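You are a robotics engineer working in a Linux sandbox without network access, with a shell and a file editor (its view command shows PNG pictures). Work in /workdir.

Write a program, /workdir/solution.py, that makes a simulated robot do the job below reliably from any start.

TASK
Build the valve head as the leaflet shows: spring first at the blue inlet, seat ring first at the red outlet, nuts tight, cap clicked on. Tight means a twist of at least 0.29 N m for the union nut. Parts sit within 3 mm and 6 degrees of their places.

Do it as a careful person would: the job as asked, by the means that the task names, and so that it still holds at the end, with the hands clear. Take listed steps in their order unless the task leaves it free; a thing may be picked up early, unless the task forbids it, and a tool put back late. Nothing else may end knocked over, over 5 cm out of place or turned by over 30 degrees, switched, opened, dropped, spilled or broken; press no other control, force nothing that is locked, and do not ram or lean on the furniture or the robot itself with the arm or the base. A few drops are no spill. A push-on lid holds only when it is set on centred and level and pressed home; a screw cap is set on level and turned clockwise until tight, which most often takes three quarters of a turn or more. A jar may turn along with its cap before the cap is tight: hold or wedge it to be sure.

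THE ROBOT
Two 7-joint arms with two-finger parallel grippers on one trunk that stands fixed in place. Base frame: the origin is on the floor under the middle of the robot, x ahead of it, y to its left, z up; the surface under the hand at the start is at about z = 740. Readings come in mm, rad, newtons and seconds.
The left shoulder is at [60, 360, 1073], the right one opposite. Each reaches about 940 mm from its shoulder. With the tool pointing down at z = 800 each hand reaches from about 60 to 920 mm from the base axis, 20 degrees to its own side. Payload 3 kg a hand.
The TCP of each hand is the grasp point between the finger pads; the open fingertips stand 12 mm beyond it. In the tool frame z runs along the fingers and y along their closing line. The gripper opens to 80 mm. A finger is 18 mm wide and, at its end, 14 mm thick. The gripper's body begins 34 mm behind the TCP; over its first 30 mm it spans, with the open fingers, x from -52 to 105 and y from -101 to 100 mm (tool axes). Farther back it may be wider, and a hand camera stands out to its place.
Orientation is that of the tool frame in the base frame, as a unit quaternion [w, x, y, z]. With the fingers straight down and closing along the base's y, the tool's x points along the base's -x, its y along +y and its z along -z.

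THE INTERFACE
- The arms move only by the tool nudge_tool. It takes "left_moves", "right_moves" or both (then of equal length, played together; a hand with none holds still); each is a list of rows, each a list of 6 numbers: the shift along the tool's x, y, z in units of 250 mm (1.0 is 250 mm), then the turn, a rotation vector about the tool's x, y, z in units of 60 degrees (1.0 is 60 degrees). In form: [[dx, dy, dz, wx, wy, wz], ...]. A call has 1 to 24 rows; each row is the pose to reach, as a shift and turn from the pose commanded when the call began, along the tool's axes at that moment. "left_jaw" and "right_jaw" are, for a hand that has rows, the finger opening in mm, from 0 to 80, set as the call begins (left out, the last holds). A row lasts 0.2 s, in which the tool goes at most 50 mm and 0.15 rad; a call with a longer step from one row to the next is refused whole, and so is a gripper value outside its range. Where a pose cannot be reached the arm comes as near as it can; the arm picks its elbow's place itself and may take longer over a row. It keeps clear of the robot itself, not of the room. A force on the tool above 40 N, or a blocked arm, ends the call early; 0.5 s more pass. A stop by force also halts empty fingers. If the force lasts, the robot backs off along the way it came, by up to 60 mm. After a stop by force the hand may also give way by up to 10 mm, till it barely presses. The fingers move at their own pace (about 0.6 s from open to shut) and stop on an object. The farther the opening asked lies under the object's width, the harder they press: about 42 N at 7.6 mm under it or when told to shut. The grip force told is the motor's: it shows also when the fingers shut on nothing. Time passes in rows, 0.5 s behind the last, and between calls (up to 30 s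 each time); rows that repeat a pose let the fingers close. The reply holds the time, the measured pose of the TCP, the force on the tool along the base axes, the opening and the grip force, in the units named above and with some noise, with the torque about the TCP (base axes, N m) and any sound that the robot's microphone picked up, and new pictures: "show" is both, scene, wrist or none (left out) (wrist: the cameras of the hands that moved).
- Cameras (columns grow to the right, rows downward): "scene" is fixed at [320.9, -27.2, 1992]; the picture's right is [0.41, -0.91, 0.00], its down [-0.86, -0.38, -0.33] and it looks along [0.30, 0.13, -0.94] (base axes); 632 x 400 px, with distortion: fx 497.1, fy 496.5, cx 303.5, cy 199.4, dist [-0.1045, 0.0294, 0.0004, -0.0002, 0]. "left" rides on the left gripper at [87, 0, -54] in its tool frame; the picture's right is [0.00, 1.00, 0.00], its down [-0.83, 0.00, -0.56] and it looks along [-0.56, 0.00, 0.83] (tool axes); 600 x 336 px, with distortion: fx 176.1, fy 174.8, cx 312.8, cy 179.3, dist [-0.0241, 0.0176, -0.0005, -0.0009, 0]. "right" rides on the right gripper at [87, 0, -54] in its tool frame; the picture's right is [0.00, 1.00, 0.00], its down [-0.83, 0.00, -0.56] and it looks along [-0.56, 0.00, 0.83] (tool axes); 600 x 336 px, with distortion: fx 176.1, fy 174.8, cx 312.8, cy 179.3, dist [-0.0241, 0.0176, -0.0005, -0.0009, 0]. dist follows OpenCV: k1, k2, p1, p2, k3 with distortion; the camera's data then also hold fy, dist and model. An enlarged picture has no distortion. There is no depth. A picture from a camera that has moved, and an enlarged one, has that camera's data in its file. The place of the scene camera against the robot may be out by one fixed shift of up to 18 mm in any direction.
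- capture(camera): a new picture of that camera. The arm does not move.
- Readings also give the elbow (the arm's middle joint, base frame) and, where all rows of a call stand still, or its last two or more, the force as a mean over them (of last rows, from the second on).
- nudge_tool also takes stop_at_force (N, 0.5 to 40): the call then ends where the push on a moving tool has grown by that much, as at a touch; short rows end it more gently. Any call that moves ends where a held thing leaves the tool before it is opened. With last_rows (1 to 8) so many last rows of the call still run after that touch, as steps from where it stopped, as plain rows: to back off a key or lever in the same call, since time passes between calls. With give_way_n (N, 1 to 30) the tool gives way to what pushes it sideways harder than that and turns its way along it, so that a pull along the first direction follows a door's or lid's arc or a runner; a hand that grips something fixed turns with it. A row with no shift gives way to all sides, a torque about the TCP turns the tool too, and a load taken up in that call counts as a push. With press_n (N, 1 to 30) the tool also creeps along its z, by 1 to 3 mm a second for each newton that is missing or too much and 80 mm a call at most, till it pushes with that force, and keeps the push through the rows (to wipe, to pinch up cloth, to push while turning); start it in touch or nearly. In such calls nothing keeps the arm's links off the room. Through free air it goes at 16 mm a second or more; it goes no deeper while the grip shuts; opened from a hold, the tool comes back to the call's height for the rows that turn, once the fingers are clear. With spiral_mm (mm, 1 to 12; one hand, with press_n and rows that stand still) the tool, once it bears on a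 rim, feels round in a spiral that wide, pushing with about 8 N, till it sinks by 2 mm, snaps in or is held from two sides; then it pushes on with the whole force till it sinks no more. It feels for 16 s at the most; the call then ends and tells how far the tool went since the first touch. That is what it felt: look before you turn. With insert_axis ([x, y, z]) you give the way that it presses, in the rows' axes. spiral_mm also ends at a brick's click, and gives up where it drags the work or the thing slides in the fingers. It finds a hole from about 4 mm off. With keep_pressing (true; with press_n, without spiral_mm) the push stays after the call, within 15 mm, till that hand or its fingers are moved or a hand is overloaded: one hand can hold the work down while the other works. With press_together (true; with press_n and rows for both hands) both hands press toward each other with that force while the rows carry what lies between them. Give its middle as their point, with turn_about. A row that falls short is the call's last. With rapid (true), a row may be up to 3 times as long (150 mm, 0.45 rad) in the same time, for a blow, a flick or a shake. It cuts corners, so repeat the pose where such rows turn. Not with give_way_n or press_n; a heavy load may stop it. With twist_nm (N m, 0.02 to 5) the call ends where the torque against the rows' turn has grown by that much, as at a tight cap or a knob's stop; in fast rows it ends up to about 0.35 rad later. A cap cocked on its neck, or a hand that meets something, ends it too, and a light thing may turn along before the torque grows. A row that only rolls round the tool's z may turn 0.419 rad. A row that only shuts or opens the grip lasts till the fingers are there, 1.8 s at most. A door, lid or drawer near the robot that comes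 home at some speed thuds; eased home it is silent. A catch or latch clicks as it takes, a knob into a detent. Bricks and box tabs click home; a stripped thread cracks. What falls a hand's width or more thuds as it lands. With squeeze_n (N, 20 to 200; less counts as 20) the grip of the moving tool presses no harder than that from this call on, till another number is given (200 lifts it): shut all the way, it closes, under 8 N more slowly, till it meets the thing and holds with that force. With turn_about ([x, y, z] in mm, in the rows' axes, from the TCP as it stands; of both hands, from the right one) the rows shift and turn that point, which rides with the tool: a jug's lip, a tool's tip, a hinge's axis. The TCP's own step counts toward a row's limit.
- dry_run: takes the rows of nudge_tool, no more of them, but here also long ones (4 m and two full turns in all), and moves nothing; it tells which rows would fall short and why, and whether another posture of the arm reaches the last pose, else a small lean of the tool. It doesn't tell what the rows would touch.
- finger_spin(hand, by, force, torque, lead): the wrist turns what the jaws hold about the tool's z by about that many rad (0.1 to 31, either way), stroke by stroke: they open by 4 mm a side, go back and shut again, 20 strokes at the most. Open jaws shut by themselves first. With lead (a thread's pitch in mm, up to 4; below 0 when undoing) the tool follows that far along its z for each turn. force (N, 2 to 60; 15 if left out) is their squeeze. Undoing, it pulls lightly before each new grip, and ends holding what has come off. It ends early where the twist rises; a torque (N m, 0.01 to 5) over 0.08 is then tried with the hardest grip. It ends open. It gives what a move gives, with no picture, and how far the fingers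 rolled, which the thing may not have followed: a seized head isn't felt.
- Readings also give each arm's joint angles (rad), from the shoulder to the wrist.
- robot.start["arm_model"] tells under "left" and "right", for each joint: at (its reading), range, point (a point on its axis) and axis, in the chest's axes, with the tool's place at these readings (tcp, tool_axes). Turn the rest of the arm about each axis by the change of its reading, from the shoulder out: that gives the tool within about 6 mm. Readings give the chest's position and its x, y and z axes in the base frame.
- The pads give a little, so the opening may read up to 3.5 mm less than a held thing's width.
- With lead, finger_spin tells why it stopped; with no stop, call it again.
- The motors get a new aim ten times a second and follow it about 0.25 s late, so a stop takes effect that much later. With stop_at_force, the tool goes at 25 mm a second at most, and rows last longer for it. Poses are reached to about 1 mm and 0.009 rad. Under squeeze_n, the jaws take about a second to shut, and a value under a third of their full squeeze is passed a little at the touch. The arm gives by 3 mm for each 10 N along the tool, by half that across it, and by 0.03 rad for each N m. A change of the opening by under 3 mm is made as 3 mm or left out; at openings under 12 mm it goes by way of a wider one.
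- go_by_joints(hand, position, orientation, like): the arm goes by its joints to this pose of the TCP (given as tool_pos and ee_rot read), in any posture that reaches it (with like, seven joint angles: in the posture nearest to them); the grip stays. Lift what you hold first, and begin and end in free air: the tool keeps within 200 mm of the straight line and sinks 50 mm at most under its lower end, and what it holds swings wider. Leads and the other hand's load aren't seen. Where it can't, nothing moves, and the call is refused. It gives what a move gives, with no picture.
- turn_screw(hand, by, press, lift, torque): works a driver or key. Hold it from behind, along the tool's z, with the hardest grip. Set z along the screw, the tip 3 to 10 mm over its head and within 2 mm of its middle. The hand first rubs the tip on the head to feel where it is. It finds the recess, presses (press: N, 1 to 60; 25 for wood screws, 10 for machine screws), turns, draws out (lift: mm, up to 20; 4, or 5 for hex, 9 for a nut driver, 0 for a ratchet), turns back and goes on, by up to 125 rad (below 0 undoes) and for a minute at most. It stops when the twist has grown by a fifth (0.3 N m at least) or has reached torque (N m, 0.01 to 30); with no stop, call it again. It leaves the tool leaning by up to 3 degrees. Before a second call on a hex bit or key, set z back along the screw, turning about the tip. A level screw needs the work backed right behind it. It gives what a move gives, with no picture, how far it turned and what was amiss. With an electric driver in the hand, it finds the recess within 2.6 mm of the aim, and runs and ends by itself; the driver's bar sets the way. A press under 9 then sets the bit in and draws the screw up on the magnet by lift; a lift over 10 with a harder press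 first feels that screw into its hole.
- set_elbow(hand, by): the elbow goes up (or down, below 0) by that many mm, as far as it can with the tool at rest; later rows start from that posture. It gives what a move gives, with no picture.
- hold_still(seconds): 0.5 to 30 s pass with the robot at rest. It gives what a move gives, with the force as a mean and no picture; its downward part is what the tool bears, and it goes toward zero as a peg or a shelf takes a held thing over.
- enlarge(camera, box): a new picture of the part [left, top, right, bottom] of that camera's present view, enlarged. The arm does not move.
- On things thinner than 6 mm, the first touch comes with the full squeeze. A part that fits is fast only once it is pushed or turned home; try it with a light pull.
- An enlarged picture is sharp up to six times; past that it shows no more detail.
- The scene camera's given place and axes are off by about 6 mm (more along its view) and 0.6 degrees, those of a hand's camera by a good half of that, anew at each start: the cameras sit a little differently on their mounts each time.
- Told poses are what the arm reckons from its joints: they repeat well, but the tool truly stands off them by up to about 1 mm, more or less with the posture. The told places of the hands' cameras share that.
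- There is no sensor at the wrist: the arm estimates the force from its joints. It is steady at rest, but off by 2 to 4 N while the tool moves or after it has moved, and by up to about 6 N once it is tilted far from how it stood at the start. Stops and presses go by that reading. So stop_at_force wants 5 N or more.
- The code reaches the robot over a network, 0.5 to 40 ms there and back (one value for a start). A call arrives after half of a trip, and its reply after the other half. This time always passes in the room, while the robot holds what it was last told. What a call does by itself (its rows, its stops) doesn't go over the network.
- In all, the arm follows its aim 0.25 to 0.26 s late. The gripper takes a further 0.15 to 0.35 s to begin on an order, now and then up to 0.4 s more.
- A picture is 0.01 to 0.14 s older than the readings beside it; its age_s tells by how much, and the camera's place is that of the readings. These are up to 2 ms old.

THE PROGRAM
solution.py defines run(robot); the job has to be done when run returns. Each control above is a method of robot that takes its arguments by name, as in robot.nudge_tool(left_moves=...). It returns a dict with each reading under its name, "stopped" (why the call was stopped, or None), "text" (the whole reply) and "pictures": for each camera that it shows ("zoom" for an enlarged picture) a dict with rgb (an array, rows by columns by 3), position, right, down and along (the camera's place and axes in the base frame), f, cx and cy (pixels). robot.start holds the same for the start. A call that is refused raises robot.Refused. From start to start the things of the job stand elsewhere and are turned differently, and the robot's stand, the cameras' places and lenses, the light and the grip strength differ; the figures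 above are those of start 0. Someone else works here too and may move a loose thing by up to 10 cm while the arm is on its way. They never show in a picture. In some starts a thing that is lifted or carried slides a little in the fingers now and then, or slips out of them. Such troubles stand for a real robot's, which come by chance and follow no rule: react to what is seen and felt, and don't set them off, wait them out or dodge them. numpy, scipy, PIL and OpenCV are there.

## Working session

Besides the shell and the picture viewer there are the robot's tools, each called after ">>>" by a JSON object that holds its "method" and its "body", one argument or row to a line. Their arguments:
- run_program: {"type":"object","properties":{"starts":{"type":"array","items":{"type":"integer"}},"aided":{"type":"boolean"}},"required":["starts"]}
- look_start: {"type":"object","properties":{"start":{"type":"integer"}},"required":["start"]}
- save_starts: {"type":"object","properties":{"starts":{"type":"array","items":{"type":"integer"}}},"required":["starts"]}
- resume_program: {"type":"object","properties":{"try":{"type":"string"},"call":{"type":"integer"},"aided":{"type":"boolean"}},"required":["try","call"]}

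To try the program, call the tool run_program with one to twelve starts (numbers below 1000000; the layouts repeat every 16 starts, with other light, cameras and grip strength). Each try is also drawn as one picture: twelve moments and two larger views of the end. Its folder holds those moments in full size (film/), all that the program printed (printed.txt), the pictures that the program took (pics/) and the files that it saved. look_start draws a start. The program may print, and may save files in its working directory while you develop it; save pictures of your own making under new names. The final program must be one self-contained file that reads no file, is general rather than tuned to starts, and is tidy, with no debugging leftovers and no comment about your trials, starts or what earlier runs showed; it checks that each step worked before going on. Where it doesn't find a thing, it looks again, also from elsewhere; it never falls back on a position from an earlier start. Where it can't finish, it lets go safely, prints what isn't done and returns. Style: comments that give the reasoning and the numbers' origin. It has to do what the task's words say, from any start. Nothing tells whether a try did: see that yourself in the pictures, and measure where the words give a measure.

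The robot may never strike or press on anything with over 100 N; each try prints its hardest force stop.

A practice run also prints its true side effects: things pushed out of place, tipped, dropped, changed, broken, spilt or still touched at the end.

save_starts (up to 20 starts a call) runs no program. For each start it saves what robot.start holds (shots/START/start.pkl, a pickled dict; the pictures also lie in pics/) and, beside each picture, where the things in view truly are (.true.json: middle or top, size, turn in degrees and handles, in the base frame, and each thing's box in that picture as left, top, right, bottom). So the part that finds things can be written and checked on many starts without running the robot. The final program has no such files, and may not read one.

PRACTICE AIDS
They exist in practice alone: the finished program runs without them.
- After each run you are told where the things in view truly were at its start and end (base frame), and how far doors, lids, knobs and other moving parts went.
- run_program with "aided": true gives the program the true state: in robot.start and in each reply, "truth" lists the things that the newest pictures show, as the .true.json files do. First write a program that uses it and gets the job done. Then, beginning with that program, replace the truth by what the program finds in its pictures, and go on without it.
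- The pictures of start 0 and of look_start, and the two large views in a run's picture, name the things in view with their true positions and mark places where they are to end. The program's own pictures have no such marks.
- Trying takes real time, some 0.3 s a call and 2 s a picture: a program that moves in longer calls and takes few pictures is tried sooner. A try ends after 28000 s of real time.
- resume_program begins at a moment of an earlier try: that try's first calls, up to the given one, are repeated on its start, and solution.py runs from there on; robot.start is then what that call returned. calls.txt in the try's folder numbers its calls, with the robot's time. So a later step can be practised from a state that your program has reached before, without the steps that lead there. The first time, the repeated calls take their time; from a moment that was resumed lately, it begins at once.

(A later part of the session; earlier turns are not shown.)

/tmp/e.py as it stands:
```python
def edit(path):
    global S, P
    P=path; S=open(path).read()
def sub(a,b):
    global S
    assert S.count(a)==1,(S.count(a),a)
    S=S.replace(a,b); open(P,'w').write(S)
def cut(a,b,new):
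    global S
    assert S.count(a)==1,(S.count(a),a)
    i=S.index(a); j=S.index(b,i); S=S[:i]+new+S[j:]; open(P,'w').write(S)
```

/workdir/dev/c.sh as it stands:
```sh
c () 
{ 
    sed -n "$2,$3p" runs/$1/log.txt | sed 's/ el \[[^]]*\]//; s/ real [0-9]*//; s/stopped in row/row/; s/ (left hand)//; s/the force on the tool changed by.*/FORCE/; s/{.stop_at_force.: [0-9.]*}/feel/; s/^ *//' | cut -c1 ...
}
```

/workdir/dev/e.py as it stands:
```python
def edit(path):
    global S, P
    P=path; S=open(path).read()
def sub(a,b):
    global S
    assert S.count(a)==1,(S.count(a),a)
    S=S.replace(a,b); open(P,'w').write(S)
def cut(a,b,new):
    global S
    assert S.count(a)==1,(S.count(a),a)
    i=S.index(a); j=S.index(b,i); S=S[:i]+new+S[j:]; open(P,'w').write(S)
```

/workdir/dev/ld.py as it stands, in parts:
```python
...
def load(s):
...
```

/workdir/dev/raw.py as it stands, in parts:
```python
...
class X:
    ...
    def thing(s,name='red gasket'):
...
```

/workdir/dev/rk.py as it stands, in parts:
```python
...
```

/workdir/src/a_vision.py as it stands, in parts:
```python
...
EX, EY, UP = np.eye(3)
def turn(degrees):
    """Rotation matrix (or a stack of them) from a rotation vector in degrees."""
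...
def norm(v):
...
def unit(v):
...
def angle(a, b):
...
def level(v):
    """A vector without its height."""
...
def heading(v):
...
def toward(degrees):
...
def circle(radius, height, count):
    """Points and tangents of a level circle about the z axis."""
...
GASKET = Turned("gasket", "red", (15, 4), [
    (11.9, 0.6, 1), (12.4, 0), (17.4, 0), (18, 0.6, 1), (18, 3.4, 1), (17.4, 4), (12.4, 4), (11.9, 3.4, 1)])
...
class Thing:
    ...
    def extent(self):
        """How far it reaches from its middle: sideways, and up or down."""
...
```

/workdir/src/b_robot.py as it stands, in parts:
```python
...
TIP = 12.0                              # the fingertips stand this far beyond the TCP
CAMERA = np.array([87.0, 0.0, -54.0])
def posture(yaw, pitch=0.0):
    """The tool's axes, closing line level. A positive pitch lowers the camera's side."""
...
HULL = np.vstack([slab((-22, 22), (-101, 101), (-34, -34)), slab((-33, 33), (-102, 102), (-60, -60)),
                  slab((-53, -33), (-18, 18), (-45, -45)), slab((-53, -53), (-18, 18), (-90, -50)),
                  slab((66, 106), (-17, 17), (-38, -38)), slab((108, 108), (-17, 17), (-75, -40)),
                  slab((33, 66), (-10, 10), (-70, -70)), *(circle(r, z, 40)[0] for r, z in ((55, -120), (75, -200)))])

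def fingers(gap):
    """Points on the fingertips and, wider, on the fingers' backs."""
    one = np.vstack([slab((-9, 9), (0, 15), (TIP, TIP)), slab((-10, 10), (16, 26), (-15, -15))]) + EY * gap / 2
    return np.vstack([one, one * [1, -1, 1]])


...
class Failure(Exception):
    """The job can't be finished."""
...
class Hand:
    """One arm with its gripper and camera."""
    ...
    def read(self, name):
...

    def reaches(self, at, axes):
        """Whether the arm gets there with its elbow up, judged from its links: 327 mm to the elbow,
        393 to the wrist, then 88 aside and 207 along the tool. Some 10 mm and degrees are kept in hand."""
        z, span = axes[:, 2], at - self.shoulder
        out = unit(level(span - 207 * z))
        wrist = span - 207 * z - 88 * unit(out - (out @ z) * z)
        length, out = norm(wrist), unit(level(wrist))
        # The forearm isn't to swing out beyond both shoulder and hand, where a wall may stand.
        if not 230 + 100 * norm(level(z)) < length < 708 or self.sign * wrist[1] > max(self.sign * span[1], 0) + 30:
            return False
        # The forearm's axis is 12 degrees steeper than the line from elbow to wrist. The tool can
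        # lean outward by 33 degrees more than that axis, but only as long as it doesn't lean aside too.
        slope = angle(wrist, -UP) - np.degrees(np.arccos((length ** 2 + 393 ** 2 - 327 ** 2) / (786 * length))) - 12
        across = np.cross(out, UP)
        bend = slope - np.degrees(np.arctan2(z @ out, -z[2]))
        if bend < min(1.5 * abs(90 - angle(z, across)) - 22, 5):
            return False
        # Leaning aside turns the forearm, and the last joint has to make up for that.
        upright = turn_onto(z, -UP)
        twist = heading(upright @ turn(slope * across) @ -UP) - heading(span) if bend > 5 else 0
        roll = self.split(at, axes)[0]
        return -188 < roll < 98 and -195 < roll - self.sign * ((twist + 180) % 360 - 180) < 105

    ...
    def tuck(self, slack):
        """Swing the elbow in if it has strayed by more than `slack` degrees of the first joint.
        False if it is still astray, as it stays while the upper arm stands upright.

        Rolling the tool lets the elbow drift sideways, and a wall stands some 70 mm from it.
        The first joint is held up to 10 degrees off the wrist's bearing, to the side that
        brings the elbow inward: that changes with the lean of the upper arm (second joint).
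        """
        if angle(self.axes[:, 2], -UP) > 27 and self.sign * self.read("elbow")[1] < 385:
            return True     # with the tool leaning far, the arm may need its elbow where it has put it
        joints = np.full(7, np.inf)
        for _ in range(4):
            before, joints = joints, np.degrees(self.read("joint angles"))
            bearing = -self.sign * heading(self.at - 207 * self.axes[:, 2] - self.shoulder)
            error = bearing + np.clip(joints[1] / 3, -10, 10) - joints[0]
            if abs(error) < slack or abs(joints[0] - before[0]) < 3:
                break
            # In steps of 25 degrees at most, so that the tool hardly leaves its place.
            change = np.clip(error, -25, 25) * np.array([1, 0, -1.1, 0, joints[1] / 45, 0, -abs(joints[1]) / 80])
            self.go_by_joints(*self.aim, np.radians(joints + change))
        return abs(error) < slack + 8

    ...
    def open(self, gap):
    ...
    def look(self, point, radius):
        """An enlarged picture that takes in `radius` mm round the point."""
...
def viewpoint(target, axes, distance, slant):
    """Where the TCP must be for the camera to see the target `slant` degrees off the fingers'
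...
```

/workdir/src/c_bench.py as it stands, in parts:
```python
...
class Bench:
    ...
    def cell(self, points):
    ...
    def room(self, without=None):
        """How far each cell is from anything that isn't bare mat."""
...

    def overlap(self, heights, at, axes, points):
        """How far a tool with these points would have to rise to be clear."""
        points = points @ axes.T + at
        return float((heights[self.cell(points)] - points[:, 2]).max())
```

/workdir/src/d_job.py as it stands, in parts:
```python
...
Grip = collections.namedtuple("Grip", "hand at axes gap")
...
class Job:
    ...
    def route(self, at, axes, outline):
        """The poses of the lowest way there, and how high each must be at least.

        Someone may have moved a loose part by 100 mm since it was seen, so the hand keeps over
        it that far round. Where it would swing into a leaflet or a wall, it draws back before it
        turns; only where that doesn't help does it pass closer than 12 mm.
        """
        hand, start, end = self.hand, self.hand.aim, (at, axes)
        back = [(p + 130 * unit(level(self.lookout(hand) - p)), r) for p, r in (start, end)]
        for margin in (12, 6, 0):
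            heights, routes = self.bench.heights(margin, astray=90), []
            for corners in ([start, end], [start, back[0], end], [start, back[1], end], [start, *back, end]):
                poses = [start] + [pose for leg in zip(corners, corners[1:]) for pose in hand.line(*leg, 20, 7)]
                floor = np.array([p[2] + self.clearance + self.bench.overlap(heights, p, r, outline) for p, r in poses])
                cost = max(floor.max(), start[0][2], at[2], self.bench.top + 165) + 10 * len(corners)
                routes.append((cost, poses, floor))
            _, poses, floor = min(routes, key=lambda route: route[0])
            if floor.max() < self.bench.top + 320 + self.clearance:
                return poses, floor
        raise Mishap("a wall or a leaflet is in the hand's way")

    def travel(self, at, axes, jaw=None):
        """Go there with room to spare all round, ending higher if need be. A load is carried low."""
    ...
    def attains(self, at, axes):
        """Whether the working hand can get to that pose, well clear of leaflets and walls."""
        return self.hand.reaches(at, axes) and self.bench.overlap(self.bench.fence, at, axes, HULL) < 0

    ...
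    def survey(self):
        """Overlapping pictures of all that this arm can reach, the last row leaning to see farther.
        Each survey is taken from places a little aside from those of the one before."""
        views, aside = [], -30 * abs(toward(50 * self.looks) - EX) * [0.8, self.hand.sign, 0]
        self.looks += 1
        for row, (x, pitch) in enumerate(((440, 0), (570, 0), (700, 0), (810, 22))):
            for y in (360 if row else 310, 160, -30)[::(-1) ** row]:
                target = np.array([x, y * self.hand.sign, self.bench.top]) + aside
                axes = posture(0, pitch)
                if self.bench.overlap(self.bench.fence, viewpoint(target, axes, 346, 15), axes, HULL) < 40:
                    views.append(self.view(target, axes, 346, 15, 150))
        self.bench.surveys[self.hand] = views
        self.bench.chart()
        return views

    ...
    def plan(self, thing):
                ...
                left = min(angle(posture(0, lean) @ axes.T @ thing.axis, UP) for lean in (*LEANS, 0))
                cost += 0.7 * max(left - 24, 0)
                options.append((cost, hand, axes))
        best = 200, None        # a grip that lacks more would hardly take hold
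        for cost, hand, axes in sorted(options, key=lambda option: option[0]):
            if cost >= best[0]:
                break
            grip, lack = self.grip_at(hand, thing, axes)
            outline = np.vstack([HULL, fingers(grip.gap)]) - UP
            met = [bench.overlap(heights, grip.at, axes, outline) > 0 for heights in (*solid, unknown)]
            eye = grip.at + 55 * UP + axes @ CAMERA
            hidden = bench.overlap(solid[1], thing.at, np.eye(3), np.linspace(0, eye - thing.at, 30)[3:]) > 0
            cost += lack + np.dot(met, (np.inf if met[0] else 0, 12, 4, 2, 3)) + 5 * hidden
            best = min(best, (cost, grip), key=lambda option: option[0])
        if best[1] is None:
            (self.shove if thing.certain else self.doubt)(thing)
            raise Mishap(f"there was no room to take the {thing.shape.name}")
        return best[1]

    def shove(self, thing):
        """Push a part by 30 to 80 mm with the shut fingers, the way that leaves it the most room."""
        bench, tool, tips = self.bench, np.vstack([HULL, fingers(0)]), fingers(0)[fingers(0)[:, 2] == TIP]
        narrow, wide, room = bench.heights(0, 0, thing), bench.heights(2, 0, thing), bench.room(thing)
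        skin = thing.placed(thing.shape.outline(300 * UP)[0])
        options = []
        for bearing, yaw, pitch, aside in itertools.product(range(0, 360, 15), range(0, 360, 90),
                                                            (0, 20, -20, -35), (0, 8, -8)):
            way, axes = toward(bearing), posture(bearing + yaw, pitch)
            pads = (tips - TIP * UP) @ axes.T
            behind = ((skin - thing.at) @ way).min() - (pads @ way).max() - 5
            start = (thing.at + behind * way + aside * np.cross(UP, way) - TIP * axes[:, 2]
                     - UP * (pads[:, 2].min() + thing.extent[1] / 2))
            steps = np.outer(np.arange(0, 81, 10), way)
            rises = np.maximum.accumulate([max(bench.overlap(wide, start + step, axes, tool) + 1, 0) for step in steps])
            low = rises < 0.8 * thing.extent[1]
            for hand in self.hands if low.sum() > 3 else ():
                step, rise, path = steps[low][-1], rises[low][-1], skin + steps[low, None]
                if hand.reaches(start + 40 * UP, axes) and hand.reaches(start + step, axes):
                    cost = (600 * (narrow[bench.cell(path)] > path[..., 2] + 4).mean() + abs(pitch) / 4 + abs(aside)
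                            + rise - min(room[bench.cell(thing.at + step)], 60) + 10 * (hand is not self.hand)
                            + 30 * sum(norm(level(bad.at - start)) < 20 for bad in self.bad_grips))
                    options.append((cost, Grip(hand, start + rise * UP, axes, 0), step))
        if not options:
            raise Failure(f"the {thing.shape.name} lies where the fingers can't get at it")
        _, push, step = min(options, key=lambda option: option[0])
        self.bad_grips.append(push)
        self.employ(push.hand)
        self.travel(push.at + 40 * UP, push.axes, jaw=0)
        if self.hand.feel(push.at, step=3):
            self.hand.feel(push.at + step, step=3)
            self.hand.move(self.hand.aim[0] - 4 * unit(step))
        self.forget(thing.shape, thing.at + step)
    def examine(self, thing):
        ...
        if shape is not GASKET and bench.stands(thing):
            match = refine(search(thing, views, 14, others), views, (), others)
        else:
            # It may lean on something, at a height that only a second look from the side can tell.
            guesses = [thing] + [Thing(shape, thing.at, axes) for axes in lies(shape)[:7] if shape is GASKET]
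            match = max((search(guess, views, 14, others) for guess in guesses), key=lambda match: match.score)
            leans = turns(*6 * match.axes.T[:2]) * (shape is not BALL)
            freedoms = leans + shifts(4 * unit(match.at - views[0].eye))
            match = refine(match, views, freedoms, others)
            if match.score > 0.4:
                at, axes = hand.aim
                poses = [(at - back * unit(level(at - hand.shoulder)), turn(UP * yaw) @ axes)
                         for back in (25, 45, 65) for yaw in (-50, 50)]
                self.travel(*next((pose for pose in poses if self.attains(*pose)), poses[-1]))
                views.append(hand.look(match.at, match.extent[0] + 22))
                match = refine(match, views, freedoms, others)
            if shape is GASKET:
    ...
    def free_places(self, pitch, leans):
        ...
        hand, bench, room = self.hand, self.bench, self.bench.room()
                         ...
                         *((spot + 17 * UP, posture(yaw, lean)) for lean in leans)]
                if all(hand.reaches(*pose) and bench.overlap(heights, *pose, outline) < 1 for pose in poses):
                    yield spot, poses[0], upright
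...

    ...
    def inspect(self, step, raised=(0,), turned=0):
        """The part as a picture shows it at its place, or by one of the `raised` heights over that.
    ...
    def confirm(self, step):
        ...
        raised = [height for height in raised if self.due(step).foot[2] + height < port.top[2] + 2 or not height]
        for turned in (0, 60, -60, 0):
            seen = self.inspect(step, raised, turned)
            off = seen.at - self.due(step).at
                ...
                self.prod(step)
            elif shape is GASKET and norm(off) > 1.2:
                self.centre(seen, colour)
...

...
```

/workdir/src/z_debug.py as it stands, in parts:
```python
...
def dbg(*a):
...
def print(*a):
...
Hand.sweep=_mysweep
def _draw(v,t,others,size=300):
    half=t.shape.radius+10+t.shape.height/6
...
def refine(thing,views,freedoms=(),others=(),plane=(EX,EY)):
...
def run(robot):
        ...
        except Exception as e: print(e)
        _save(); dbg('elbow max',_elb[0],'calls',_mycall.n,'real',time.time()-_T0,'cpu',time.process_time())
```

```bash
cd /workdir; . dev/c.sh; c 040_start30 728 850 | cut -c1-150
```

```text
> fit ['nozzle red'] call 469
> pick ['nozzle'] call 469
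> locate ['nozzle'] call 469
> plan [] call 469
grip left [909.3, 483.2, 762.3] yaw -130 pitch -48 lack 0.0
mv l t=798.9 n=9  p=[750.2, 282.7, 856.0] gap 29.1/0.0 F [0.5, -2.2, 0.9] Tz 0.3 
mv l t=801.4 n=9  p=[852.7, 411.6, 840.5] gap 29.1/0.1 F [-1.3, 0.7, -2.1] Tz -0.18 
mv l t=803.7 n=8  p=[909.4, 483.4, 819.1] gap 29.1/0.1 F [1.8, -0.3, -1.1] Tz 0.13 
LEAN 48 roll -139 True joints [11.0, 72.0, -30.0, 59.0, -27.0, 25.0, -100.0]
mv l t=805.2 n=2 {'left_jaw': 40.2} p=[909.4, 483.3, 819.1] gap 40.0/0.0 F [1.9, -0.4, -1.0] Tz 0.14 
> examine [] call 473
fit#143 [examine] nozzle at [915.7, 492.0, 767.3] tilt 0.0 score 0.87 col 1.00 | err [-0.3, -1.0, 0.3] tilt 0
> plan [] call 474
grip left [910.0, 485.2, 762.3] yaw -130 pitch -48 lack 0.0
mv l t=807.2 n=2  p=[909.8, 485.1, 819.2] gap 40.0/0.1 F [0.7, -1.5, -1.8] Tz -0.03 
mv l t=810.0 n=11 feel p=[909.7, 485.8, 772.3] gap 40.0/0.1 F [0.8, -1.8, -0.7] Tz 0.09 
mv l t=812.0 n=6 feel p=[909.8, 484.8, 762.6] gap 40.0/0.1 F [0.5, -0.3, -0.5] Tz -0.04 
> close_on [] call 477
mv l t=814.1 n=2 {'squeeze_n': 20, 'left_jaw': 0.0} p=[909.8, 484.7, 762.8] gap 17.3/19.4 F [0.6, 0.1, -1.2] Tz -0.09 
fit#144 [close_on] nozzle at [916.8, 492.6, 767.3] tilt 0.1 score 0.87 col 1.00 | err [-0.2, -0.4, 0.3] tilt 0
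load [10.4, 0.18, 4.83] gap 17.3
> set_down [] call 479
mv l t=816.4 n=5  p=[910.0, 485.6, 842.6] gap 17.3/19.9 F [1.0, -1.0, -2.7] Tz -0.02 
mv l t=817.9 n=4  p=[910.0, 485.6, 842.5] gap 17.3/19.9 F [1.2, -0.8, -3.0] Tz -0.02 
LEAN 48 roll -138 True joints [12.0, 70.0, -31.0, 61.0, -25.0, 26.0, -102.0]
fit#145 [check_load] nozzle at [916.8, 493.3, 847.0] tilt 0.1 score 0.85 col 1.00 | err [-0.2, -0.7, 0.0] tilt 0
load [10.24, 0.23, 4.65] False
mv l t=821.1 n=9  p=[827.9, 377.3, 850.2] gap 17.3/20.0 F [0.4, 1.9, -0.6] Tz -0.08 
mv l t=823.4 n=8  p=[783.1, 316.8, 806.3] gap 17.3/20.1 F [1.2, 1.4, -1.1] Tz 0.01 
TILTED ('filling nozzle', (787.0, 327.0, 801.0)) 48
mv tuck t=824.9 p=[783.0, 317.2, 805.9] q [10.0, 51.0, -9.0] like [13.0, 50.0, -11.0] 
mv l t=827.4 n=9  p=[788.5, 332.3, 802.3] gap 17.3/19.9 F [1.7, -1.9, -3.4] Tz 0.16 ['the left forearm leant on something, up to 5 N']
mv l t=828.6 n=2  p=[792.1, 330.1, 803.2] gap 17.3/19.8 F [1.5, -1.7, -4.0] Tz -0.08 ['the left forearm leant on something, up to 46 N', 'row 2: the a
LEAN 48 roll -107 True joints [42.0, 64.0, -42.0, 85.0, -18.0, 39.0, -75.0]
PRINT Trying again: the arm was stopped on its way.
> set_down [] call 488
mv l t=829.8 n=2  p=[792.6, 331.1, 816.3] gap 17.3/20.0 F [1.1, -0.5, -1.8] Tz 0.01 ['the left forearm leant on something, up to 10 N']
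mv l t=831.4 n=4  p=[792.2, 330.4, 817.2] gap 17.3/19.8 F [2.1, -1.3, -4.1] Tz 0.08 
LEAN 48 roll -107 True joints [42.0, 62.0, -42.0, 86.0, -19.0, 40.0, -76.0]
fit#146 [check_load] nozzle at [795.8, 340.3, 821.7] tilt 0.9 score 0.77 col 1.00 | err [-0.2, -0.7, 0.7] tilt 1
load [10.42, 0.09, 4.86] False
mv l t=833.2 n=2  p=[792.3, 330.8, 821.4] gap 17.3/20.2 F [1.9, 0.1, -3.7] Tz -0.08 
mv l t=835.8 n=9  p=[783.1, 305.2, 826.4] gap 17.3/19.6 F [0.5, 0.9, 0.1] Tz -0.05 
mv l t=836.8 n=2  p=[783.2, 305.3, 826.1] gap 17.3/19.5 F [0.7, 0.7, -0.2] Tz -0.05 
TILTED ('filling nozzle', (787.0, 315.0, 821.0)) 48
mv l t=839.7 n=9  p=[788.5, 320.1, 822.1] gap 17.3/20.0 F [0.8, -1.2, -2.2] Tz 0.01 
mv l t=840.9 n=2  p=[788.7, 320.5, 812.0] gap 17.3/19.6 F [1.6, -1.1, -3.1] Tz 0.22 
LEAN 48 roll -107 True joints [42.0, 61.0, -40.0, 86.0, -20.0, 41.0, -75.0]
mv l t=842.6 n=10 feel p=[791.7, 318.9, 800.6] gap 17.3/19.8 F [0.7, -1.5, -3.4] Tz 0.03 ['the left forearm leant on something, up to 58 N', 'row 6: t
mv l t=844.0 n=14 feel p=[794.8, 317.8, 802.5] gap 17.3/19.3 F [0.6, -0.4, -3.9] Tz 0.02 ['the left forearm leant on something, up to 45 N', 'row 4: t
PRINT Trying again: the nozzle met something above the mat.
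> set_down [] call 499
mv l t=845.2 n=2  p=[794.5, 319.0, 814.8] gap 17.3/20.0 F [2.1, -0.6, -3.3] Tz 0.16 ['the left forearm leant on something, up to 18 N']
mv l t=846.8 n=4  p=[794.0, 318.2, 815.5] gap 17.3/19.9 F [1.8, -2.0, -4.1] Tz 0.12 
LEAN 48 roll -106 True joints [41.0, 61.0, -40.0, 85.0, -21.0, 41.0, -74.0]
fit#147 [check_load] nozzle at [797.6, 328.1, 820.0] tilt 1.4 score 0.79 col 0.98 | err [-0.4, -0.9, -0.0] tilt 1
load [10.36, 0.13, 4.79] False
mv l t=848.6 n=2  p=[794.0, 318.2, 821.5] gap 17.3/19.8 F [2.3, -2.0, -4.1] Tz 0.17 
mv l t=851.1 n=9  p=[785.0, 293.6, 826.0] gap 17.3/19.8 F [0.4, 0.7, -1.4] Tz -0.01 
mv l t=852.4 n=2  p=[785.0, 293.6, 825.8] gap 17.3/19.3 F [0.7, 0.6, -1.3] Tz 0.0 
TILTED ('filling nozzle', (789.0, 303.0, 820.0)) 48
mv l t=855.2 n=9  p=[790.2, 307.9, 822.3] gap 17.3/19.9 F [3.0, -2.4, -5.0] Tz 0.14 
mv l t=856.3 n=2  p=[790.5, 308.6, 812.1] gap 17.3/19.9 F [-0.3, 0.2, -2.8] Tz -0.07 
LEAN 48 roll -106 True joints [41.0, 61.0, -38.0, 84.0, -22.0, 44.0, -73.0]
mv l t=858.2 n=10 feel p=[793.9, 305.8, 799.8] gap 17.3/19.9 F [1.3, 0.9, -2.2] Tz 0.05 ['the left forearm leant on something, up to 44 N', 'row 6: th
mv l t=859.7 n=14 feel p=[796.3, 304.0, 800.9] gap 17.3/20.0 F [1.0, 1.0, -3.3] Tz -0.05 ['the left forearm leant on something, up to 46 N', 'row 5: t
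PRINT Trying again: the nozzle met something above the mat.
> set_down [] call 510
mv l t=861.0 n=2  p=[796.3, 305.3, 814.2] gap 17.3/19.6 F [1.2, -0.8, -2.4] Tz -0.02 ['the left forearm leant on something, up to 15 N']
mv l t=862.6 n=4  p=[796.3, 305.2, 814.0] gap 17.3/19.9 F [1.4, -0.8, -2.3] Tz -0.01 
LEAN 48 roll -105 True joints [41.0, 62.0, -38.0, 83.0, -23.0, 43.0, -72.0]
fit#148 [check_load] nozzle at [799.8, 315.4, 818.5] tilt 1.6 score 0.77 col 1.00 | err [-0.2, -0.6, 0.5] tilt 2
load [10.55, -0.03, 5.01] False
mv l t=864.5 n=2  p=[796.2, 304.7, 820.6] gap 17.3/19.8 F [0.5, -0.2, -3.6] Tz -0.18 
mv l t=867.2 n=9  p=[783.3, 283.2, 826.3] gap 17.3/20.1 F [2.3, 1.6, -0.7] Tz 0.14 
mv tuck t=868.2 p=[782.8, 283.1, 826.5] q [15.0, 50.0, -11.0] like [16.0, 49.0, -12.0] 
mv l t=869.5 n=3  p=[782.9, 283.4, 826.5] gap 17.3/19.9 F [1.0, 0.8, -0.9] Tz 0.1 
TILTED ('filling nozzle', (788.0, 293.0, 821.0)) 48
mv l t=872.3 n=9  p=[790.7, 296.5, 822.5] gap 17.3/20.1 F [1.5, -1.9, -2.5] Tz 0.03 
mv l t=873.4 n=2  p=[790.9, 296.5, 812.9] gap 17.3/20.0 F [2.6, -1.2, -1.3] Tz 0.19 
LEAN 48 roll -115 True joints [48.0, 63.0, -45.0, 91.0, -16.0, 31.0, -81.0]
mv l t=874.9 n=10 feel p=[793.3, 296.0, 808.1] gap 17.3/19.6 F [0.3, 0.5, -2.2] Tz -0.17 ['the left forearm leant on something, up to 43 N', 'row 5: t
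mv l t=876.4 n=16 feel p=[795.9, 294.5, 809.8] gap 17.3/20.1 F [0.3, -1.4, -2.6] Tz -0.06 ['the left forearm leant on something, up to 45 N', 'row 4: 
PRINT Trying again: the nozzle met something above the mat.
> set_down [] call 522
mv l t=877.5 n=2  p=[795.3, 294.8, 822.2] gap 17.3/19.9 F [0.6, -0.4, -3.8] Tz -0.14 ['the left forearm leant on something, up to 16 N']
mv l t=879.1 n=4  p=[795.3, 295.1, 822.9] gap 17.3/20.1 F [2.1, 0.0, -5.0] Tz -0.06 
LEAN 48 roll -114 True joints [48.0, 63.0, -47.0, 91.0, -15.0, 30.0, -82.0]
fit#149 [check_load] nozzle at [800.5, 304.5, 827.4] tilt 1.6 score 0.78 col 1.00 | err [-0.5, -0.5, 0.4] tilt 2
load [10.52, 0.0, 4.97] False
mv l t=882.2 n=9  p=[783.0, 273.6, 825.2] gap 17.3/19.5 F [0.3, 0.5, -0.1] Tz -0.15 
mv l t=883.3 n=2  p=[783.0, 273.5, 805.6] gap 17.3/19.7 F [-2.0, 1.2, 0.3] Tz -0.08 
TILTED ('filling nozzle', (788.0, 283.0, 800.0)) 48
mv l t=884.7 n=2  p=[782.7, 274.0, 825.5] gap 17.3/20.0 F [1.0, 1.3, -1.4] Tz 0.02 
mv l t=887.2 n=9  p=[791.1, 287.1, 822.5] gap 17.3/20.1 F [-0.1, -1.6, -4.4] Tz 0.04 
mv l t=888.3 n=2  p=[790.0, 287.0, 812.5] gap 17.3/19.9 F [-0.9, 0.6, -1.4] Tz 0.08 
LEAN 48 roll -114 True joints [48.0, 63.0, -45.0, 90.0, -16.0, 32.0, -81.0]
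mv l t=890.9 n=10 feel p=[786.1, 276.5, 808.1] gap 17.3/19.7 F [0.2, 0.5, -2.8] Tz 0.0 ['the left forearm leant on something, up to 46 N', 'row 6: the
mv l t=894.3 n=16 feel p=[784.7, 271.3, 801.2] gap 17.3/19.8 F [1.2, -0.3, -3.4] Tz 0.09 ['the left forearm leant on something, up to 46 N', 'row 10: 
PRINT Trying again: the nozzle met something above the mat.
> set_down [] call 533
mv l t=895.6 n=2  p=[784.3, 270.8, 816.1] gap 17.3/20.0 F [2.0, -0.7, -3.3] Tz -0.05 
mv l t=897.0 n=4  p=[784.3, 271.0, 816.5] gap 17.3/19.8 F [1.3, 0.0, -2.8] Tz -0.09 
LEAN 48 roll -113 True joints [50.0, 62.0, -45.0, 92.0, -18.0, 31.0, -78.0]
fit#150 [check_load] nozzle at [789.4, 280.3, 821.0] tilt 2.0 score 0.79 col 1.00 | err [-0.6, -0.7, -0.0] tilt 2
load [10.41, -0.19, 4.86] False
mv l t=898.9 n=2  p=[784.4, 271.3, 819.3] gap 17.3/19.8 F [0.4, 0.8, -4.6] Tz -0.13 
mv l t=901.6 n=9  p=[768.0, 250.5, 806.9] gap 17.3/19.8 F [2.6, 1.4, 0.0] Tz -0.07 
mv l t=902.8 n=3  p=[767.9, 250.3, 806.7] gap 17.3/19.9 F [2.5, 1.2, -0.1] Tz -0.07 
TILTED ('filling nozzle', (775.0, 258.0, 801.0)) 48
mv l t=905.9 n=9  p=[777.2, 261.1, 815.4] gap 17.3/20.1 F [2.2, -0.5, -1.9] Tz 0.11 
mv l t=907.0 n=2  p=[777.6, 261.8, 812.7] gap 17.3/19.8 F [0.6, -1.2, -3.5] Tz 0.03 
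LEAN 48 roll -122 True joints [52.0, 61.0, -47.0, 97.0, -20.0, 22.0, -83.0]
mv l t=909.7 n=10 feel p=[777.5, 261.8, 769.2] gap 17.3/19.2 F [0.4, -0.1, -2.0] Tz -0.03 
mv l t=911.2 n=4 feel p=[777.6, 262.0, 762.8] gap 17.3/20.5 F [0.8, 0.1, 1.8] Tz 0.16 
mv l t=912.6 n=2 {'left_jaw': 26.3} p=[777.6, 262.0, 762.7] gap 26.2/0.1 F [0.7, -0.1, 0.9] Tz 0.16 
mv l t=914.1 n=4  p=[777.7, 262.0, 777.0] gap 26.2/0.0 F [1.1, 0.0, -1.5] Tz -0.12 
> pick ['nozzle'] call 546
> locate ['nozzle'] call 546
> plan [] call 546
grip left [784.3, 270.2, 766.3] yaw -100 pitch 0 lack 0.0
mv l t=916.8 n=4  p=[776.9, 262.0, 839.7] gap 26.2/0.1 F [0.0, -0.6, -4.3] Tz 0.05 
mv l t=919.4 n=9  p=[782.2, 267.8, 842.0] gap 26.2/0.0 F [-0.1, -0.5, -0.5] Tz -0.07 
```

```bash
cd /workdir; cat > dev/fk.py <<'EOF'
exec(open('/workdir/dev/rk.py').read())
M=pickle.load(open(sorted(glob.glob('/workdir/shots/*/start.pkl'))[0],'rb'))['arm_model']['left']
def fk(q):
    P=np.array(M['point'],float); A=np.array(M['axis'],float); t=np.array(M['tcp'],float); T=np.array(M['tool_axes'],float)
    for i in range(7):
        R=turn(unit(A[i])*(q[i]-np.degrees(M['at'][i])))
        P[i+1:]=(P[i+1:]-P[i])@R.T+P[i]; A[i+1:]=A[i+1:]@R.T; t=(t-P[i])@R.T+P[i]; T=T@R.T
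    return P+[0,0,1073],A,t+[0,0,1073],T.T
EOF
cat > /tmp/g.py <<'EOF'
exec(open('/workdir/dev/fk.py').read())
tail=np.array([643,178,850.])
for tcp,q in (((792.1,330.1,803.2),[42,64,-42,85,-18,39,-75]),((791.7,318.9,800.6),[42,61,-40,86,-20,41,-75]),((793.9,305.8,799.8),[41,61,-38,84,-22,44,-73]),((793.3,296,808.1),[48,63,-45,91,-16,31,-81]),((786.1,276.5,808.1),[48,63,-45,90,-16,32,-81]),((777.6,262,762.8),[52,61,-47,97,-20,22,-83])):
    P,A,t,T=fk(q); w=P[4]+np.array(tcp)-t; z=T[:,2]; off=unit(P[6]-P[4]-((P[6]-P[4])@z)*z)
    span=np.array(tcp)-[60,360,1073]; out=unit(level(span-207*z)); w2=np.array(tcp)-207*z-88*unit(out-(out@z)*z)
    d=tail-w
    print('wrist',w.round(),'model',w2.round(),'elbow',P[3].round(),'tail along ax6 %.0f  along z %.0f along off %.0f dist %.0f'%(d@A[5],d@z,d@off,norm(d)),'fore %.0f'%(d@unit(P[3]-P[4])))
EOF
python /tmp/g.py; ls runs/040_start30/film | head -20
```

```text
wrist [661. 230. 956.] model [652. 214. 936.] elbow [ 328.  193. 1156.] tail along ax6 -113  along z 30 along off 29 dist 120 fore -34
wrist [664. 221. 958.] model [654. 204. 937.] elbow [ 324.  194. 1171.] tail along ax6 -109  along z 38 along off 24 dist 118 fore -35
wrist [670. 206. 958.] model [660. 188. 937.] elbow [ 326.  196. 1169.] tail along ax6 -104  along z 47 along off 15 dist 115 fore -31
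wrist [646. 215. 958.] model [637. 199. 938.] elbow [ 309.  170. 1165.] tail along ax6 -99  along z 48 along off 31 dist 114 fore -51
wrist [639. 195. 957.] model [630. 181. 939.] elbow [ 309.  170. 1165.] tail along ax6 -85  along z 63 along off 25 dist 109 fore -58
wrist [616. 204. 909.] model [604. 187. 885.] elbow [ 294.  158. 1177.] tail along ax6 -41  along z 37 along off 43 dist 70 fore -51
00_0s.png
01_47s.png
02_98s.png
03_148s.png
04_237s.png
05_374s.png
06_575s.png
07_748s.png
08_921s.png
09_1080s.png
10_1329s.png
11_1635s.png
```

```bash
cd /workdir; python -c "
import cv2,numpy as np
a=[cv2.imread('runs/040_start30/film/'+f) for f in ('00_0s.png','08_921s.png')]
print(a[0].shape); cv2.imwrite('/tmp/a.png',np.hstack(a))"
```

```text
(400, 640, 3)
```

View /tmp/a.png

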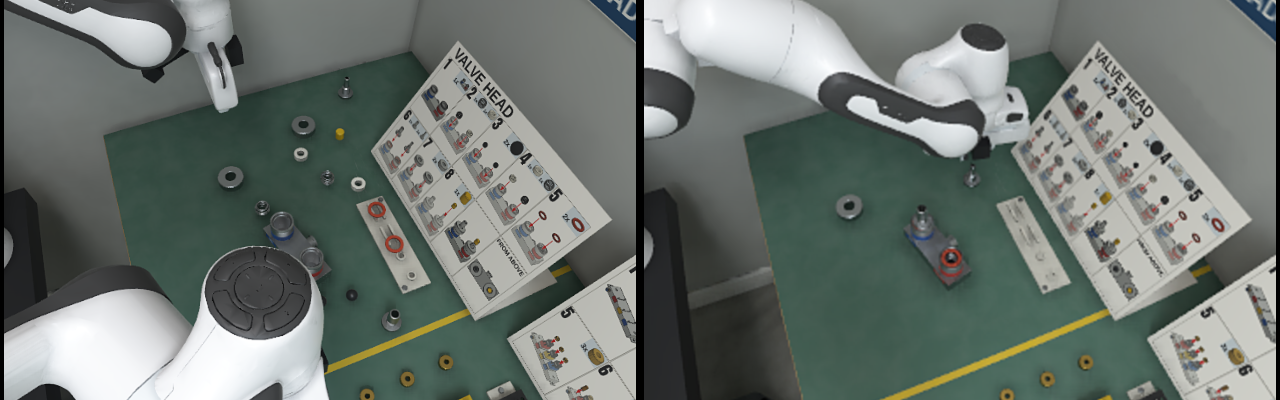

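```bash
cd /workdir; python - <<'EOF'
exec(open('/workdir/dev/e.py').read())
edit('src/b_robot.py')
sub('''

def fingers(gap):''','''BOWL = np.vstack([circle(r, -np.sqrt(58 ** 2 - r ** 2), 24)[0] for r in (10, 25, 39, 50, 57)])    # under the wrist


def fingers(gap):''')
cut('''    def reaches(self, at, axes):''','''        length, out = norm(wrist)''','''    def wrist(self, at, axes):
        """Where the wrist's joints meet: 207 mm up the tool, and 88 aside toward the shoulder."""
        z = axes[:, 2]
        out = unit(level(at - 207 * z - self.shoulder))
        return at - 207 * z - 88 * unit(out - (out @ z) * z)

    def placed(self, at, axes, outline=HULL):
        """The outline at that pose, and the underside of the wrist, which comes low when the tool
        leans. The forearm bulges out by 70 mm on the wrist's inner side."""
        wrist = self.wrist(at, axes)
        inward = self.sign * unit(np.cross(axes[:, 2], at - wrist))
        return np.vstack([outline @ axes.T + at, wrist + BOWL, wrist + 70 * inward + BOWL])

    def reaches(self, at, axes):
        """Whether the arm gets there with its elbow up, judged from its links: 327 mm to the elbow
        and 393 to the wrist. Some 10 mm and degrees are kept in hand."""
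        z, span, wrist = axes[:, 2], at - self.shoulder, self.wrist(at, axes) - self.shoulder
''')
sub('''            bearing = -self.sign * heading(self.at - 207 * self.axes[:, 2] - self.shoulder)
''','''            bearing = -self.sign * heading(self.at - 207 * self.axes[:, 2] - self.shoulder)
''')
edit('src/c_bench.py')
cut('''    def overlap(self, heights, at, axes, points):''','''        return float((heights''','''    def overlap(self, heights, points):
        """How far these points would have to rise to be clear."""
''')
edit('src/d_job.py')
sub('''                floor = np.array([p[2] + self.clearance + self.bench.overlap(heights, p, r, outline) for p, r in poses])
''','''                floor = np.array([p[2] + self.bench.overlap(heights, hand.placed(p, r, outline)) for p, r in poses])
                floor += self.clearance
''')
sub("self.bench.overlap(self.bench.fence, at, axes, HULL) < 0","self.bench.overlap(self.bench.fence, self.hand.placed(at, axes)) < 0")
sub("self.bench.overlap(self.bench.fence, viewpoint(target, axes, 346, 15), axes, HULL) < 40","self.bench.overlap(self.bench.fence, self.hand.placed(viewpoint(target, axes, 346, 15), axes)) < 40")
sub('''            outline = np.vstack([HULL, fingers(grip.gap)]) - UP
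            met = [bench.overlap(heights, grip.at, axes, outline) > 0 for heights in (*solid, unknown)]
''','''            points = hand.placed(grip.at, axes, np.vstack([HULL, fingers(grip.gap)]) - UP)
            met = [bench.overlap(heights, points) > 0 for heights in (*solid, unknown)]
''')
sub("bench.overlap(solid[1], thing.at, np.eye(3), np.linspace(0, eye - thing.at, 30)[3:]) > 0","bench.overlap(solid[1], np.linspace(thing.at, eye, 30)[3:]) > 0")
cut('''        for bearing, yaw, pitch, aside in itertools.product(range(0, 360, 15)''','''        if not options:
            raise Failure(f"the {thing.shape.name} lies where''','''        for hand, bearing, yaw, pitch, aside in itertools.product(self.hands, range(0, 360, 15), range(0, 360, 90),
                                                                  (0, 20, -20, -35), (0, 8, -8)):
            way, axes = toward(bearing), posture(bearing + yaw, pitch)
            pads = (tips - TIP * UP) @ axes.T
            behind = ((skin - thing.at) @ way).min() - (pads @ way).max() - 5
            start = (thing.at + behind * way + aside * np.cross(UP, way) - TIP * axes[:, 2]
                     - UP * (pads[:, 2].min() + thing.extent[1] / 2))
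            if not hand.reaches(start + 40 * UP, axes):
                continue
            steps, points = np.outer(np.arange(0, 81, 10), way), hand.placed(start, axes, tool)
            rises = np.maximum.accumulate([max(bench.overlap(wide, points + step) + 1, 0) for step in steps])
            low = rises < 0.8 * thing.extent[1]
            if low.sum() > 3 and hand.reaches(start + steps[low][-1], axes):
                step, rise, path = steps[low][-1], rises[low][-1], skin + steps[low, None]
                cost = (600 * (narrow[bench.cell(path)] > path[..., 2] + 4).mean() + abs(pitch) / 4 + abs(aside)
                        + rise - min(room[bench.cell(thing.at + step)], 60) + 10 * (hand is not self.hand)
                        + 30 * sum(norm(level(bad.at - start)) < 20 for bad in self.bad_grips))
                options.append((cost, Grip(hand, start + rise * UP, axes, 0), step))
''')
sub("bench.overlap(heights, *pose, outline) < 1 for pose in poses):","bench.overlap(heights, hand.placed(*pose, outline)) < 1\n                       for pose in poses):")
cut('''                at, axes = hand.aim
                poses = [(at - back''','''                match = refine(match, views, freedoms, others)
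            if shape is GASKET:''','''                axes = [posture(heading(-hand.axes[:, 0]) + yaw, pitch)
                        for pitch in (0, 20, -30) for yaw in (-50, 50, -90, 90, 0, -135, 135, 180)]
                poses = [(viewpoint(match.at, r, 145, slant), r) for r in axes for slant in (33, 44)]
                pose = next((pose for pose in poses if self.attains(*pose) and angle(
                    pose[0] + pose[1] @ CAMERA - match.at, views[0].eye - match.at) > 24), None)
                if pose:
                    self.travel(*pose)
                    views.append(hand.look(match.at, match.extent[0] + 22))
''')
sub('''        for turned in (0, 60, -60, 0):
            seen = self.inspect(step, raised, turned)''','''        # A gasket that stays within 2.5 mm of the middle is over its recess, and the flange presses it in.
        for turned, allowed in ((0, 1.2), (60, 1.6), (-60, 2.5), (0, 2.5)):
            seen = self.inspect(step, raised, turned)''')
sub("elif shape is GASKET and norm(off) > 1.2:","elif shape is GASKET and norm(off) > allowed:")
edit('src/z_debug.py')
sub("'cpu',time.process_time())","'cpu',time.process_time(),'rss',__import__('resource').getrusage(0).ru_maxrss//1024)")
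EOF
grep -n "overlap" src/*.py dev/x6.py | cut -c1-170; . dev/c.sh; grep -n "> screw\|align\] \|inspect\] union\|inspect\] port" runs/040_start26/log.txt | tail -14 | cut -c1-150
```

```text
src/c_bench.py:242:    def overlap(self, heights, points):
src/d_job.py:79:                floor = np.array([p[2] + self.bench.overlap(heights, hand.placed(p, r, outline)) for p, r in poses])
src/d_job.py:115:        return self.hand.reaches(at, axes) and self.bench.overlap(self.bench.fence, self.hand.placed(at, axes)) < 0
src/d_job.py:132:                if self.bench.overlap(self.bench.fence, self.hand.placed(viewpoint(target, axes, 346, 15), axes)) < 40:
src/d_job.py:336:            met = [bench.overlap(heights, points) > 0 for heights in (*solid, unknown)]
src/d_job.py:338:            hidden = bench.overlap(solid[1], np.linspace(thing.at, eye, 30)[3:]) > 0
src/d_job.py:362:            rises = np.maximum.accumulate([max(bench.overlap(wide, points + step) + 1, 0) for step in steps])
src/d_job.py:545:                if all(hand.reaches(*pose) and bench.overlap(heights, hand.placed(*pose, outline)) < 1
756:  fit#158 [align] port at [541.5, 16.5, 773.6] tilt 0.0 score 0.70 col 0.00 
774:  fit#160 [inspect] union nut at [541.4, 16.4, 813.8] tilt 0.8 score 0.79 col 1.00 | err [-0.6, -0.6, 0.8] tilt 0
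775:  fit#161 [inspect] union nut at [541.4, 16.4, 813.7] tilt 0.7 score 0.79 col 1.00 | err [-0.6, -0.6, 0.7] tilt 0
776:> screw ['red'] call 505 real 1020
866:  fit#162 [inspect] union nut at [542.5, 16.2, 807.8] tilt 0.9 score 0.84 col 1.00 | err [0.5, -0.8, 0.8] tilt 0
867:  fit#163 [inspect] union nut at [542.6, 16.2, 807.9] tilt 0.9 score 0.84 col 1.00 | err [0.6, -0.8, 0.9] tilt 0
897:  fit#167 [align] port at [621.5, 62.9, 773.6] tilt 0.0 score 0.54 col 0.00 
913:  fit#169 [inspect] union nut at [621.9, 62.8, 813.6] tilt 0.8 score 0.75 col 1.00 | err [-0.1, -0.2, 0.6] tilt 0
914:  fit#170 [inspect] union nut at [621.8, 62.8, 813.5] tilt 0.7 score 0.76 col 1.00 | err [-0.2, -0.2, 0.5] tilt 0
915:> screw ['blue'] call 625 real 1176
1004:  fit#171 [inspect] union nut at [622.0, 63.1, 807.9] tilt 1.2 score 0.86 col 1.00 | err [-0.0, 0.1, 0.9] tilt 0
1005:  fit#172 [inspect] union nut at [622.0, 63.1, 807.9] tilt 1.1 score 0.86 col 1.00 | err [-0.0, 0.1, 0.9] tilt 0
1035:  fit#176 [align] union nut at [539.0, 22.8, 807.6] tilt 0.0 score 0.69 col 1.00 | err [0.0, -0.2, 0.6] tilt 0
1036:  fit#177 [align] nozzle at [539.3, 22.6, 831.6] tilt 0.4 score 0.80 col 0.00 | err [-0.7, -0.4, 0.6] tilt 0
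```

```bash
cd /workdir; . dev/c.sh; c 040_start26 980 1005 | cut -c1-120; for r in runs/040_*; do echo $r; grep -B8 "> inspect \['union nut" $r/log.txt | grep -o "Tz [-0-9.]*" | awk '{printf "%s ", $2} END {print ""}'; done
```

```text
mv l t=1229.8 n=5  p=[621.4, 62.7, 826.1] gap 52.8/41.9 F [-5.1, 2.1, 7.6] Tz -0.02 
mv l t=1231.5 n=5  p=[621.4, 62.7, 826.0] gap 52.8/41.7 F [-4.1, 1.4, 8.1] Tz 0.11 
mv l t=1233.2 n=5  p=[621.3, 62.8, 825.9] gap 52.8/41.5 F [-4.4, 1.0, 8.1] Tz 0.04 
mv l t=1234.9 n=5  p=[621.4, 62.8, 825.9] gap 52.8/41.8 F [-4.9, 1.5, 7.2] Tz 0.16 
mv l t=1236.6 n=5  p=[621.4, 62.6, 825.8] gap 52.8/42.4 F [-0.3, -0.9, 2.9] Tz 0.07 
mv l t=1238.3 n=5  p=[621.4, 62.6, 825.8] gap 52.8/41.5 F [-1.0, 1.0, 5.1] Tz 0.0 
mv l t=1240.0 n=5  p=[621.4, 62.8, 825.7] gap 52.8/41.2 F [-1.2, -1.2, 3.8] Tz 0.11 
mv l t=1241.7 n=5  p=[621.4, 62.8, 825.7] gap 52.8/41.5 F [-2.8, -1.6, 4.7] Tz 0.17 
mv l t=1242.8 n=2  p=[621.4, 62.6, 825.7] gap 52.8/41.5 F [-2.6, -1.0, 0.1] Tz 0.21 
mv l t=1244.1 n=2 {'left_jaw': 64.0} p=[621.3, 62.6, 825.7] gap 63.9/0.1 F [-2.7, -0.9, 0.1] Tz 0.12 
mv l t=1248.0 n=16 {'left_jaw': 64.0} p=[621.1, 62.8, 826.1] gap 63.9/0.2 F [-0.8, -2.3, -1.6] Tz -0.07 
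mv l t=1248.9 n=1 {'left_jaw': 64.0} p=[621.1, 63.2, 826.7] gap 63.9/0.0 F [-1.2, -2.5, -1.5] Tz -0.05 
mv l t=1250.9 n=2 {'squeeze_n': 60, 'left_jaw': 0.0} p=[621.2, 63.3, 826.6] gap 53.1/42.0 F [0.1, -2.9, -1.9] Tz 0.03 
mv l t=1252.6 n=5  p=[621.3, 63.3, 826.6] gap 53.1/42.1 F [-4.5, 0.4, 6.9] Tz 0.34 
mv l t=1254.3 n=5  p=[621.4, 62.6, 826.2] gap 53.1/41.9 F [-2.8, 0.5, 6.8] Tz 0.43 
mv l t=1256.0 n=5  p=[621.5, 62.5, 825.5] gap 52.5/40.6 F [-2.5, -0.5, 5.7] Tz 0.2 
mv l t=1257.7 n=5  p=[621.8, 62.4, 825.2] gap 52.5/39.6 F [-0.8, -1.7, 5.1] Tz 0.87 
mv l t=1259.4 n=5  p=[621.6, 62.3, 825.2] gap 52.8/40.9 F [-2.3, -2.3, 5.1] Tz 0.88 
mv l t=1260.5 n=2  p=[621.6, 62.3, 825.2] gap 52.8/40.8 F [-2.1, -0.8, 1.2] Tz 0.18 
mv l t=1261.8 n=2 {'left_jaw': 64.0} p=[621.6, 62.4, 825.1] gap 63.6/0.0 F [-1.0, -1.0, -0.7] Tz 0.04 
mv l t=1263.7 n=6  p=[621.5, 62.8, 865.9] gap 63.6/0.1 F [-2.0, -0.7, -1.3] Tz -0.1 
> inspect ['union nut blue'] call 710
mv l t=1265.0 n=2  p=[621.6, 62.7, 871.9] gap 63.6/0.0 F [-0.7, -1.0, -1.2] Tz -0.04 
mv l t=1266.9 n=6  p=[599.9, 51.5, 861.9] gap 63.6/0.0 F [-0.4, 0.2, -0.2] Tz -0.06 
fit#171 [inspect] union nut at [622.0, 63.1, 807.9] tilt 1.2 score 0.86 col 1.00 | err [-0.0, 0.1, 0.9] tilt 0
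fit#172 [inspect] union nut at [622.0, 63.1, 807.9] tilt 1.1 score 0.86 col 1.00 | err [-0.0, 0.1, 0.9] tilt 0
runs/040_start18
0.17 0.19 0.2 0.22 -0.03 0.06 0.03 0.35 0.44 0.64 0.16 0.21 0.08 0.25 0.26 0.21 0.25 -0.03 0.05 0.09 0.14 0.62 0.93 0.41 0.35 -0.16 
runs/040_start19

runs/040_start21
-0.04 0.06 0.03 0.04 0.03 0.05 0.11 0.04 0.15 0.39 0.64 0.14 0.17 -0.04 0.15 0.11 0.15 0.15 0.15 0.18 0.0 0.03 0.14 0.16 0.54 0.93 -0.12 0.03 -0.02 
runs/040_start22
0.04 0.15 0.13 -0.05 -0.04 0.0 -0.21 -0.09 -0.07 -0.01 0.45 0.79 0.0 -0.09 -0.22 0.03 -0.04 -0.06 0.0 -0.16 -0.04 -0.01 0.05 0.45 0.58 0.09 -0.01 -0.18 
runs/040_start23

runs/040_start25
-0.04 -0.02 -0.1 0.01 0.0 0.0 -0.04 -0.1 0.11 0.19 0.7 0.7 -0.02 0.0 -0.02 -0.04 0.04 0.01 -0.09 -0.09 -0.02 -0.06 0.07 0.09 0.24 0.61 0.89 0.14 0.04 0.21 
runs/040_start26
0.08 -0.01 0.08 0.08 0.09 -0.06 -0.08 0.31 0.29 0.79 0.64 0.07 0.01 0.03 -0.13 0.04 -0.05 -0.05 -0.09 -0.07 0.34 0.43 0.2 0.87 0.88 0.18 0.04 -0.1 
runs/040_start28
-0.11 0.26 -0.08 -0.09 -0.07 0.01 0.05 0.05 0.15 0.36 0.62 -0.04 -0.04 -0.02 0.06 0.23 0.23 0.17 0.06 -0.03 -0.03 -0.1 0.49 0.4 0.13 0.03 -0.16 
runs/040_start30
0.0 0.15 0.12 0.11 0.12 -0.13 -0.07 0.02 0.1 0.5 0.74 0.07 0.06 -0.09 0.1 0.13 0.14 0.05 -0.11 0.09 0.21 0.21 0.66 0.36 -0.25 -0.21 -0.09 
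runs/040_start31
0.12 -0.08 -0.04 -0.03 0.01 -0.11 -0.15 -0.06 0.01 0.36 0.47 -0.13 -0.14 -0.18 0.01 -0.04 -0.02 -0.02 -0.1 0.22 0.42 0.22 0.52 0.44 -0.3 -0.12 -0.13 
```

```bash
cd /workdir; python - <<'EOF'
import json,glob
print([t for t in json.load(open(sorted(glob.glob('/workdir/shots/*/pics/*left.true.json'))[0]))][:2] if isinstance(json.load(open(sorted(glob.glob('/workdir/shots/*/pics/*left.true.json'))[0])),list) else str(json.load(open(sorted(glob.glob('/workdir/shots/*/pics/*left.true.json'))[0])))[:700])
exec(open('/workdir/dev/e.py').read())
edit('src/z_debug.py')
sub('''def _draw(''','''_move=Hand.move
def _mymove(self,at,axes=None,step=45.0,turn_step=8.0,**o):
    r=_move(self,at,axes,step,turn_step,**o)
    if _ctx[-1]=='screw' and turn_step<4 and _truth:
        tz=self.read('torque')[2]; rd=self.rig.reading; self.look(self.at,120); self.rig.reading=rd
        n=[t for t in _truth if t['name']=='union nut' and norm(level(self.at-t['centre']))<10]; b=[t for t in _truth if t['name']=='valve head body']
        dbg('  TW cmd %.1f tool %.1f'%(heading(-axes[:,0]),heading(-self.axes[:,0])),'nut',n and n[0]['turn'],'body',b and b[0]['turn'],'Tz',tz)
    return r
Hand.move=_mymove
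def _draw(''')
EOF
```

```text
{'time_s': 0.0, 'things': [{'name': 'valve head body', 'centre': [628.0, -9.0, 773.0], 'size': [148.0, 68.0, 66.0], 'yaw': 76.0, 'tilt': 0, 'foot_top_z': [740.0, 806.0], 'box': [62, 134, 188, 188]}, {'name': 'valve spring', 'centre': [554.0, 158.0, 750.0], 'size': [30.0, 30.0, 21.0], 'yaw': 79.0, 'tilt': 0, 'foot_top_z': [740.0, 761.0], 'box': [206, 107, 226, 126]}, {'name': 'valve ball', 'centre': [714.0, 74.0, 751.0], 'size': [22.0, 22.0, 22.0], 'yaw': -16.0, 'tilt': 0, 'foot_top_z': [740.0, 762.0], 'box': [195, 186, 206, 195]}, {'name': 'seat ring', 'centre': [615.0, 116.0, 746.0], 'size': [30.0, 30.0, 12.0], 'yaw': -62.0, 'tilt': 0, 'foot_top_z': [740.0, 752.0], 'box': [195, 140, 214, 15
```

```bash
cd /workdir; sed -i "s/\['turn'\]/['yaw']/g" src/z_debug.py; ./mk.sh; awk 'length>120{print FILENAME": "FNR}' src/[a-d]*.py
```

```text
1948 solution.py
```

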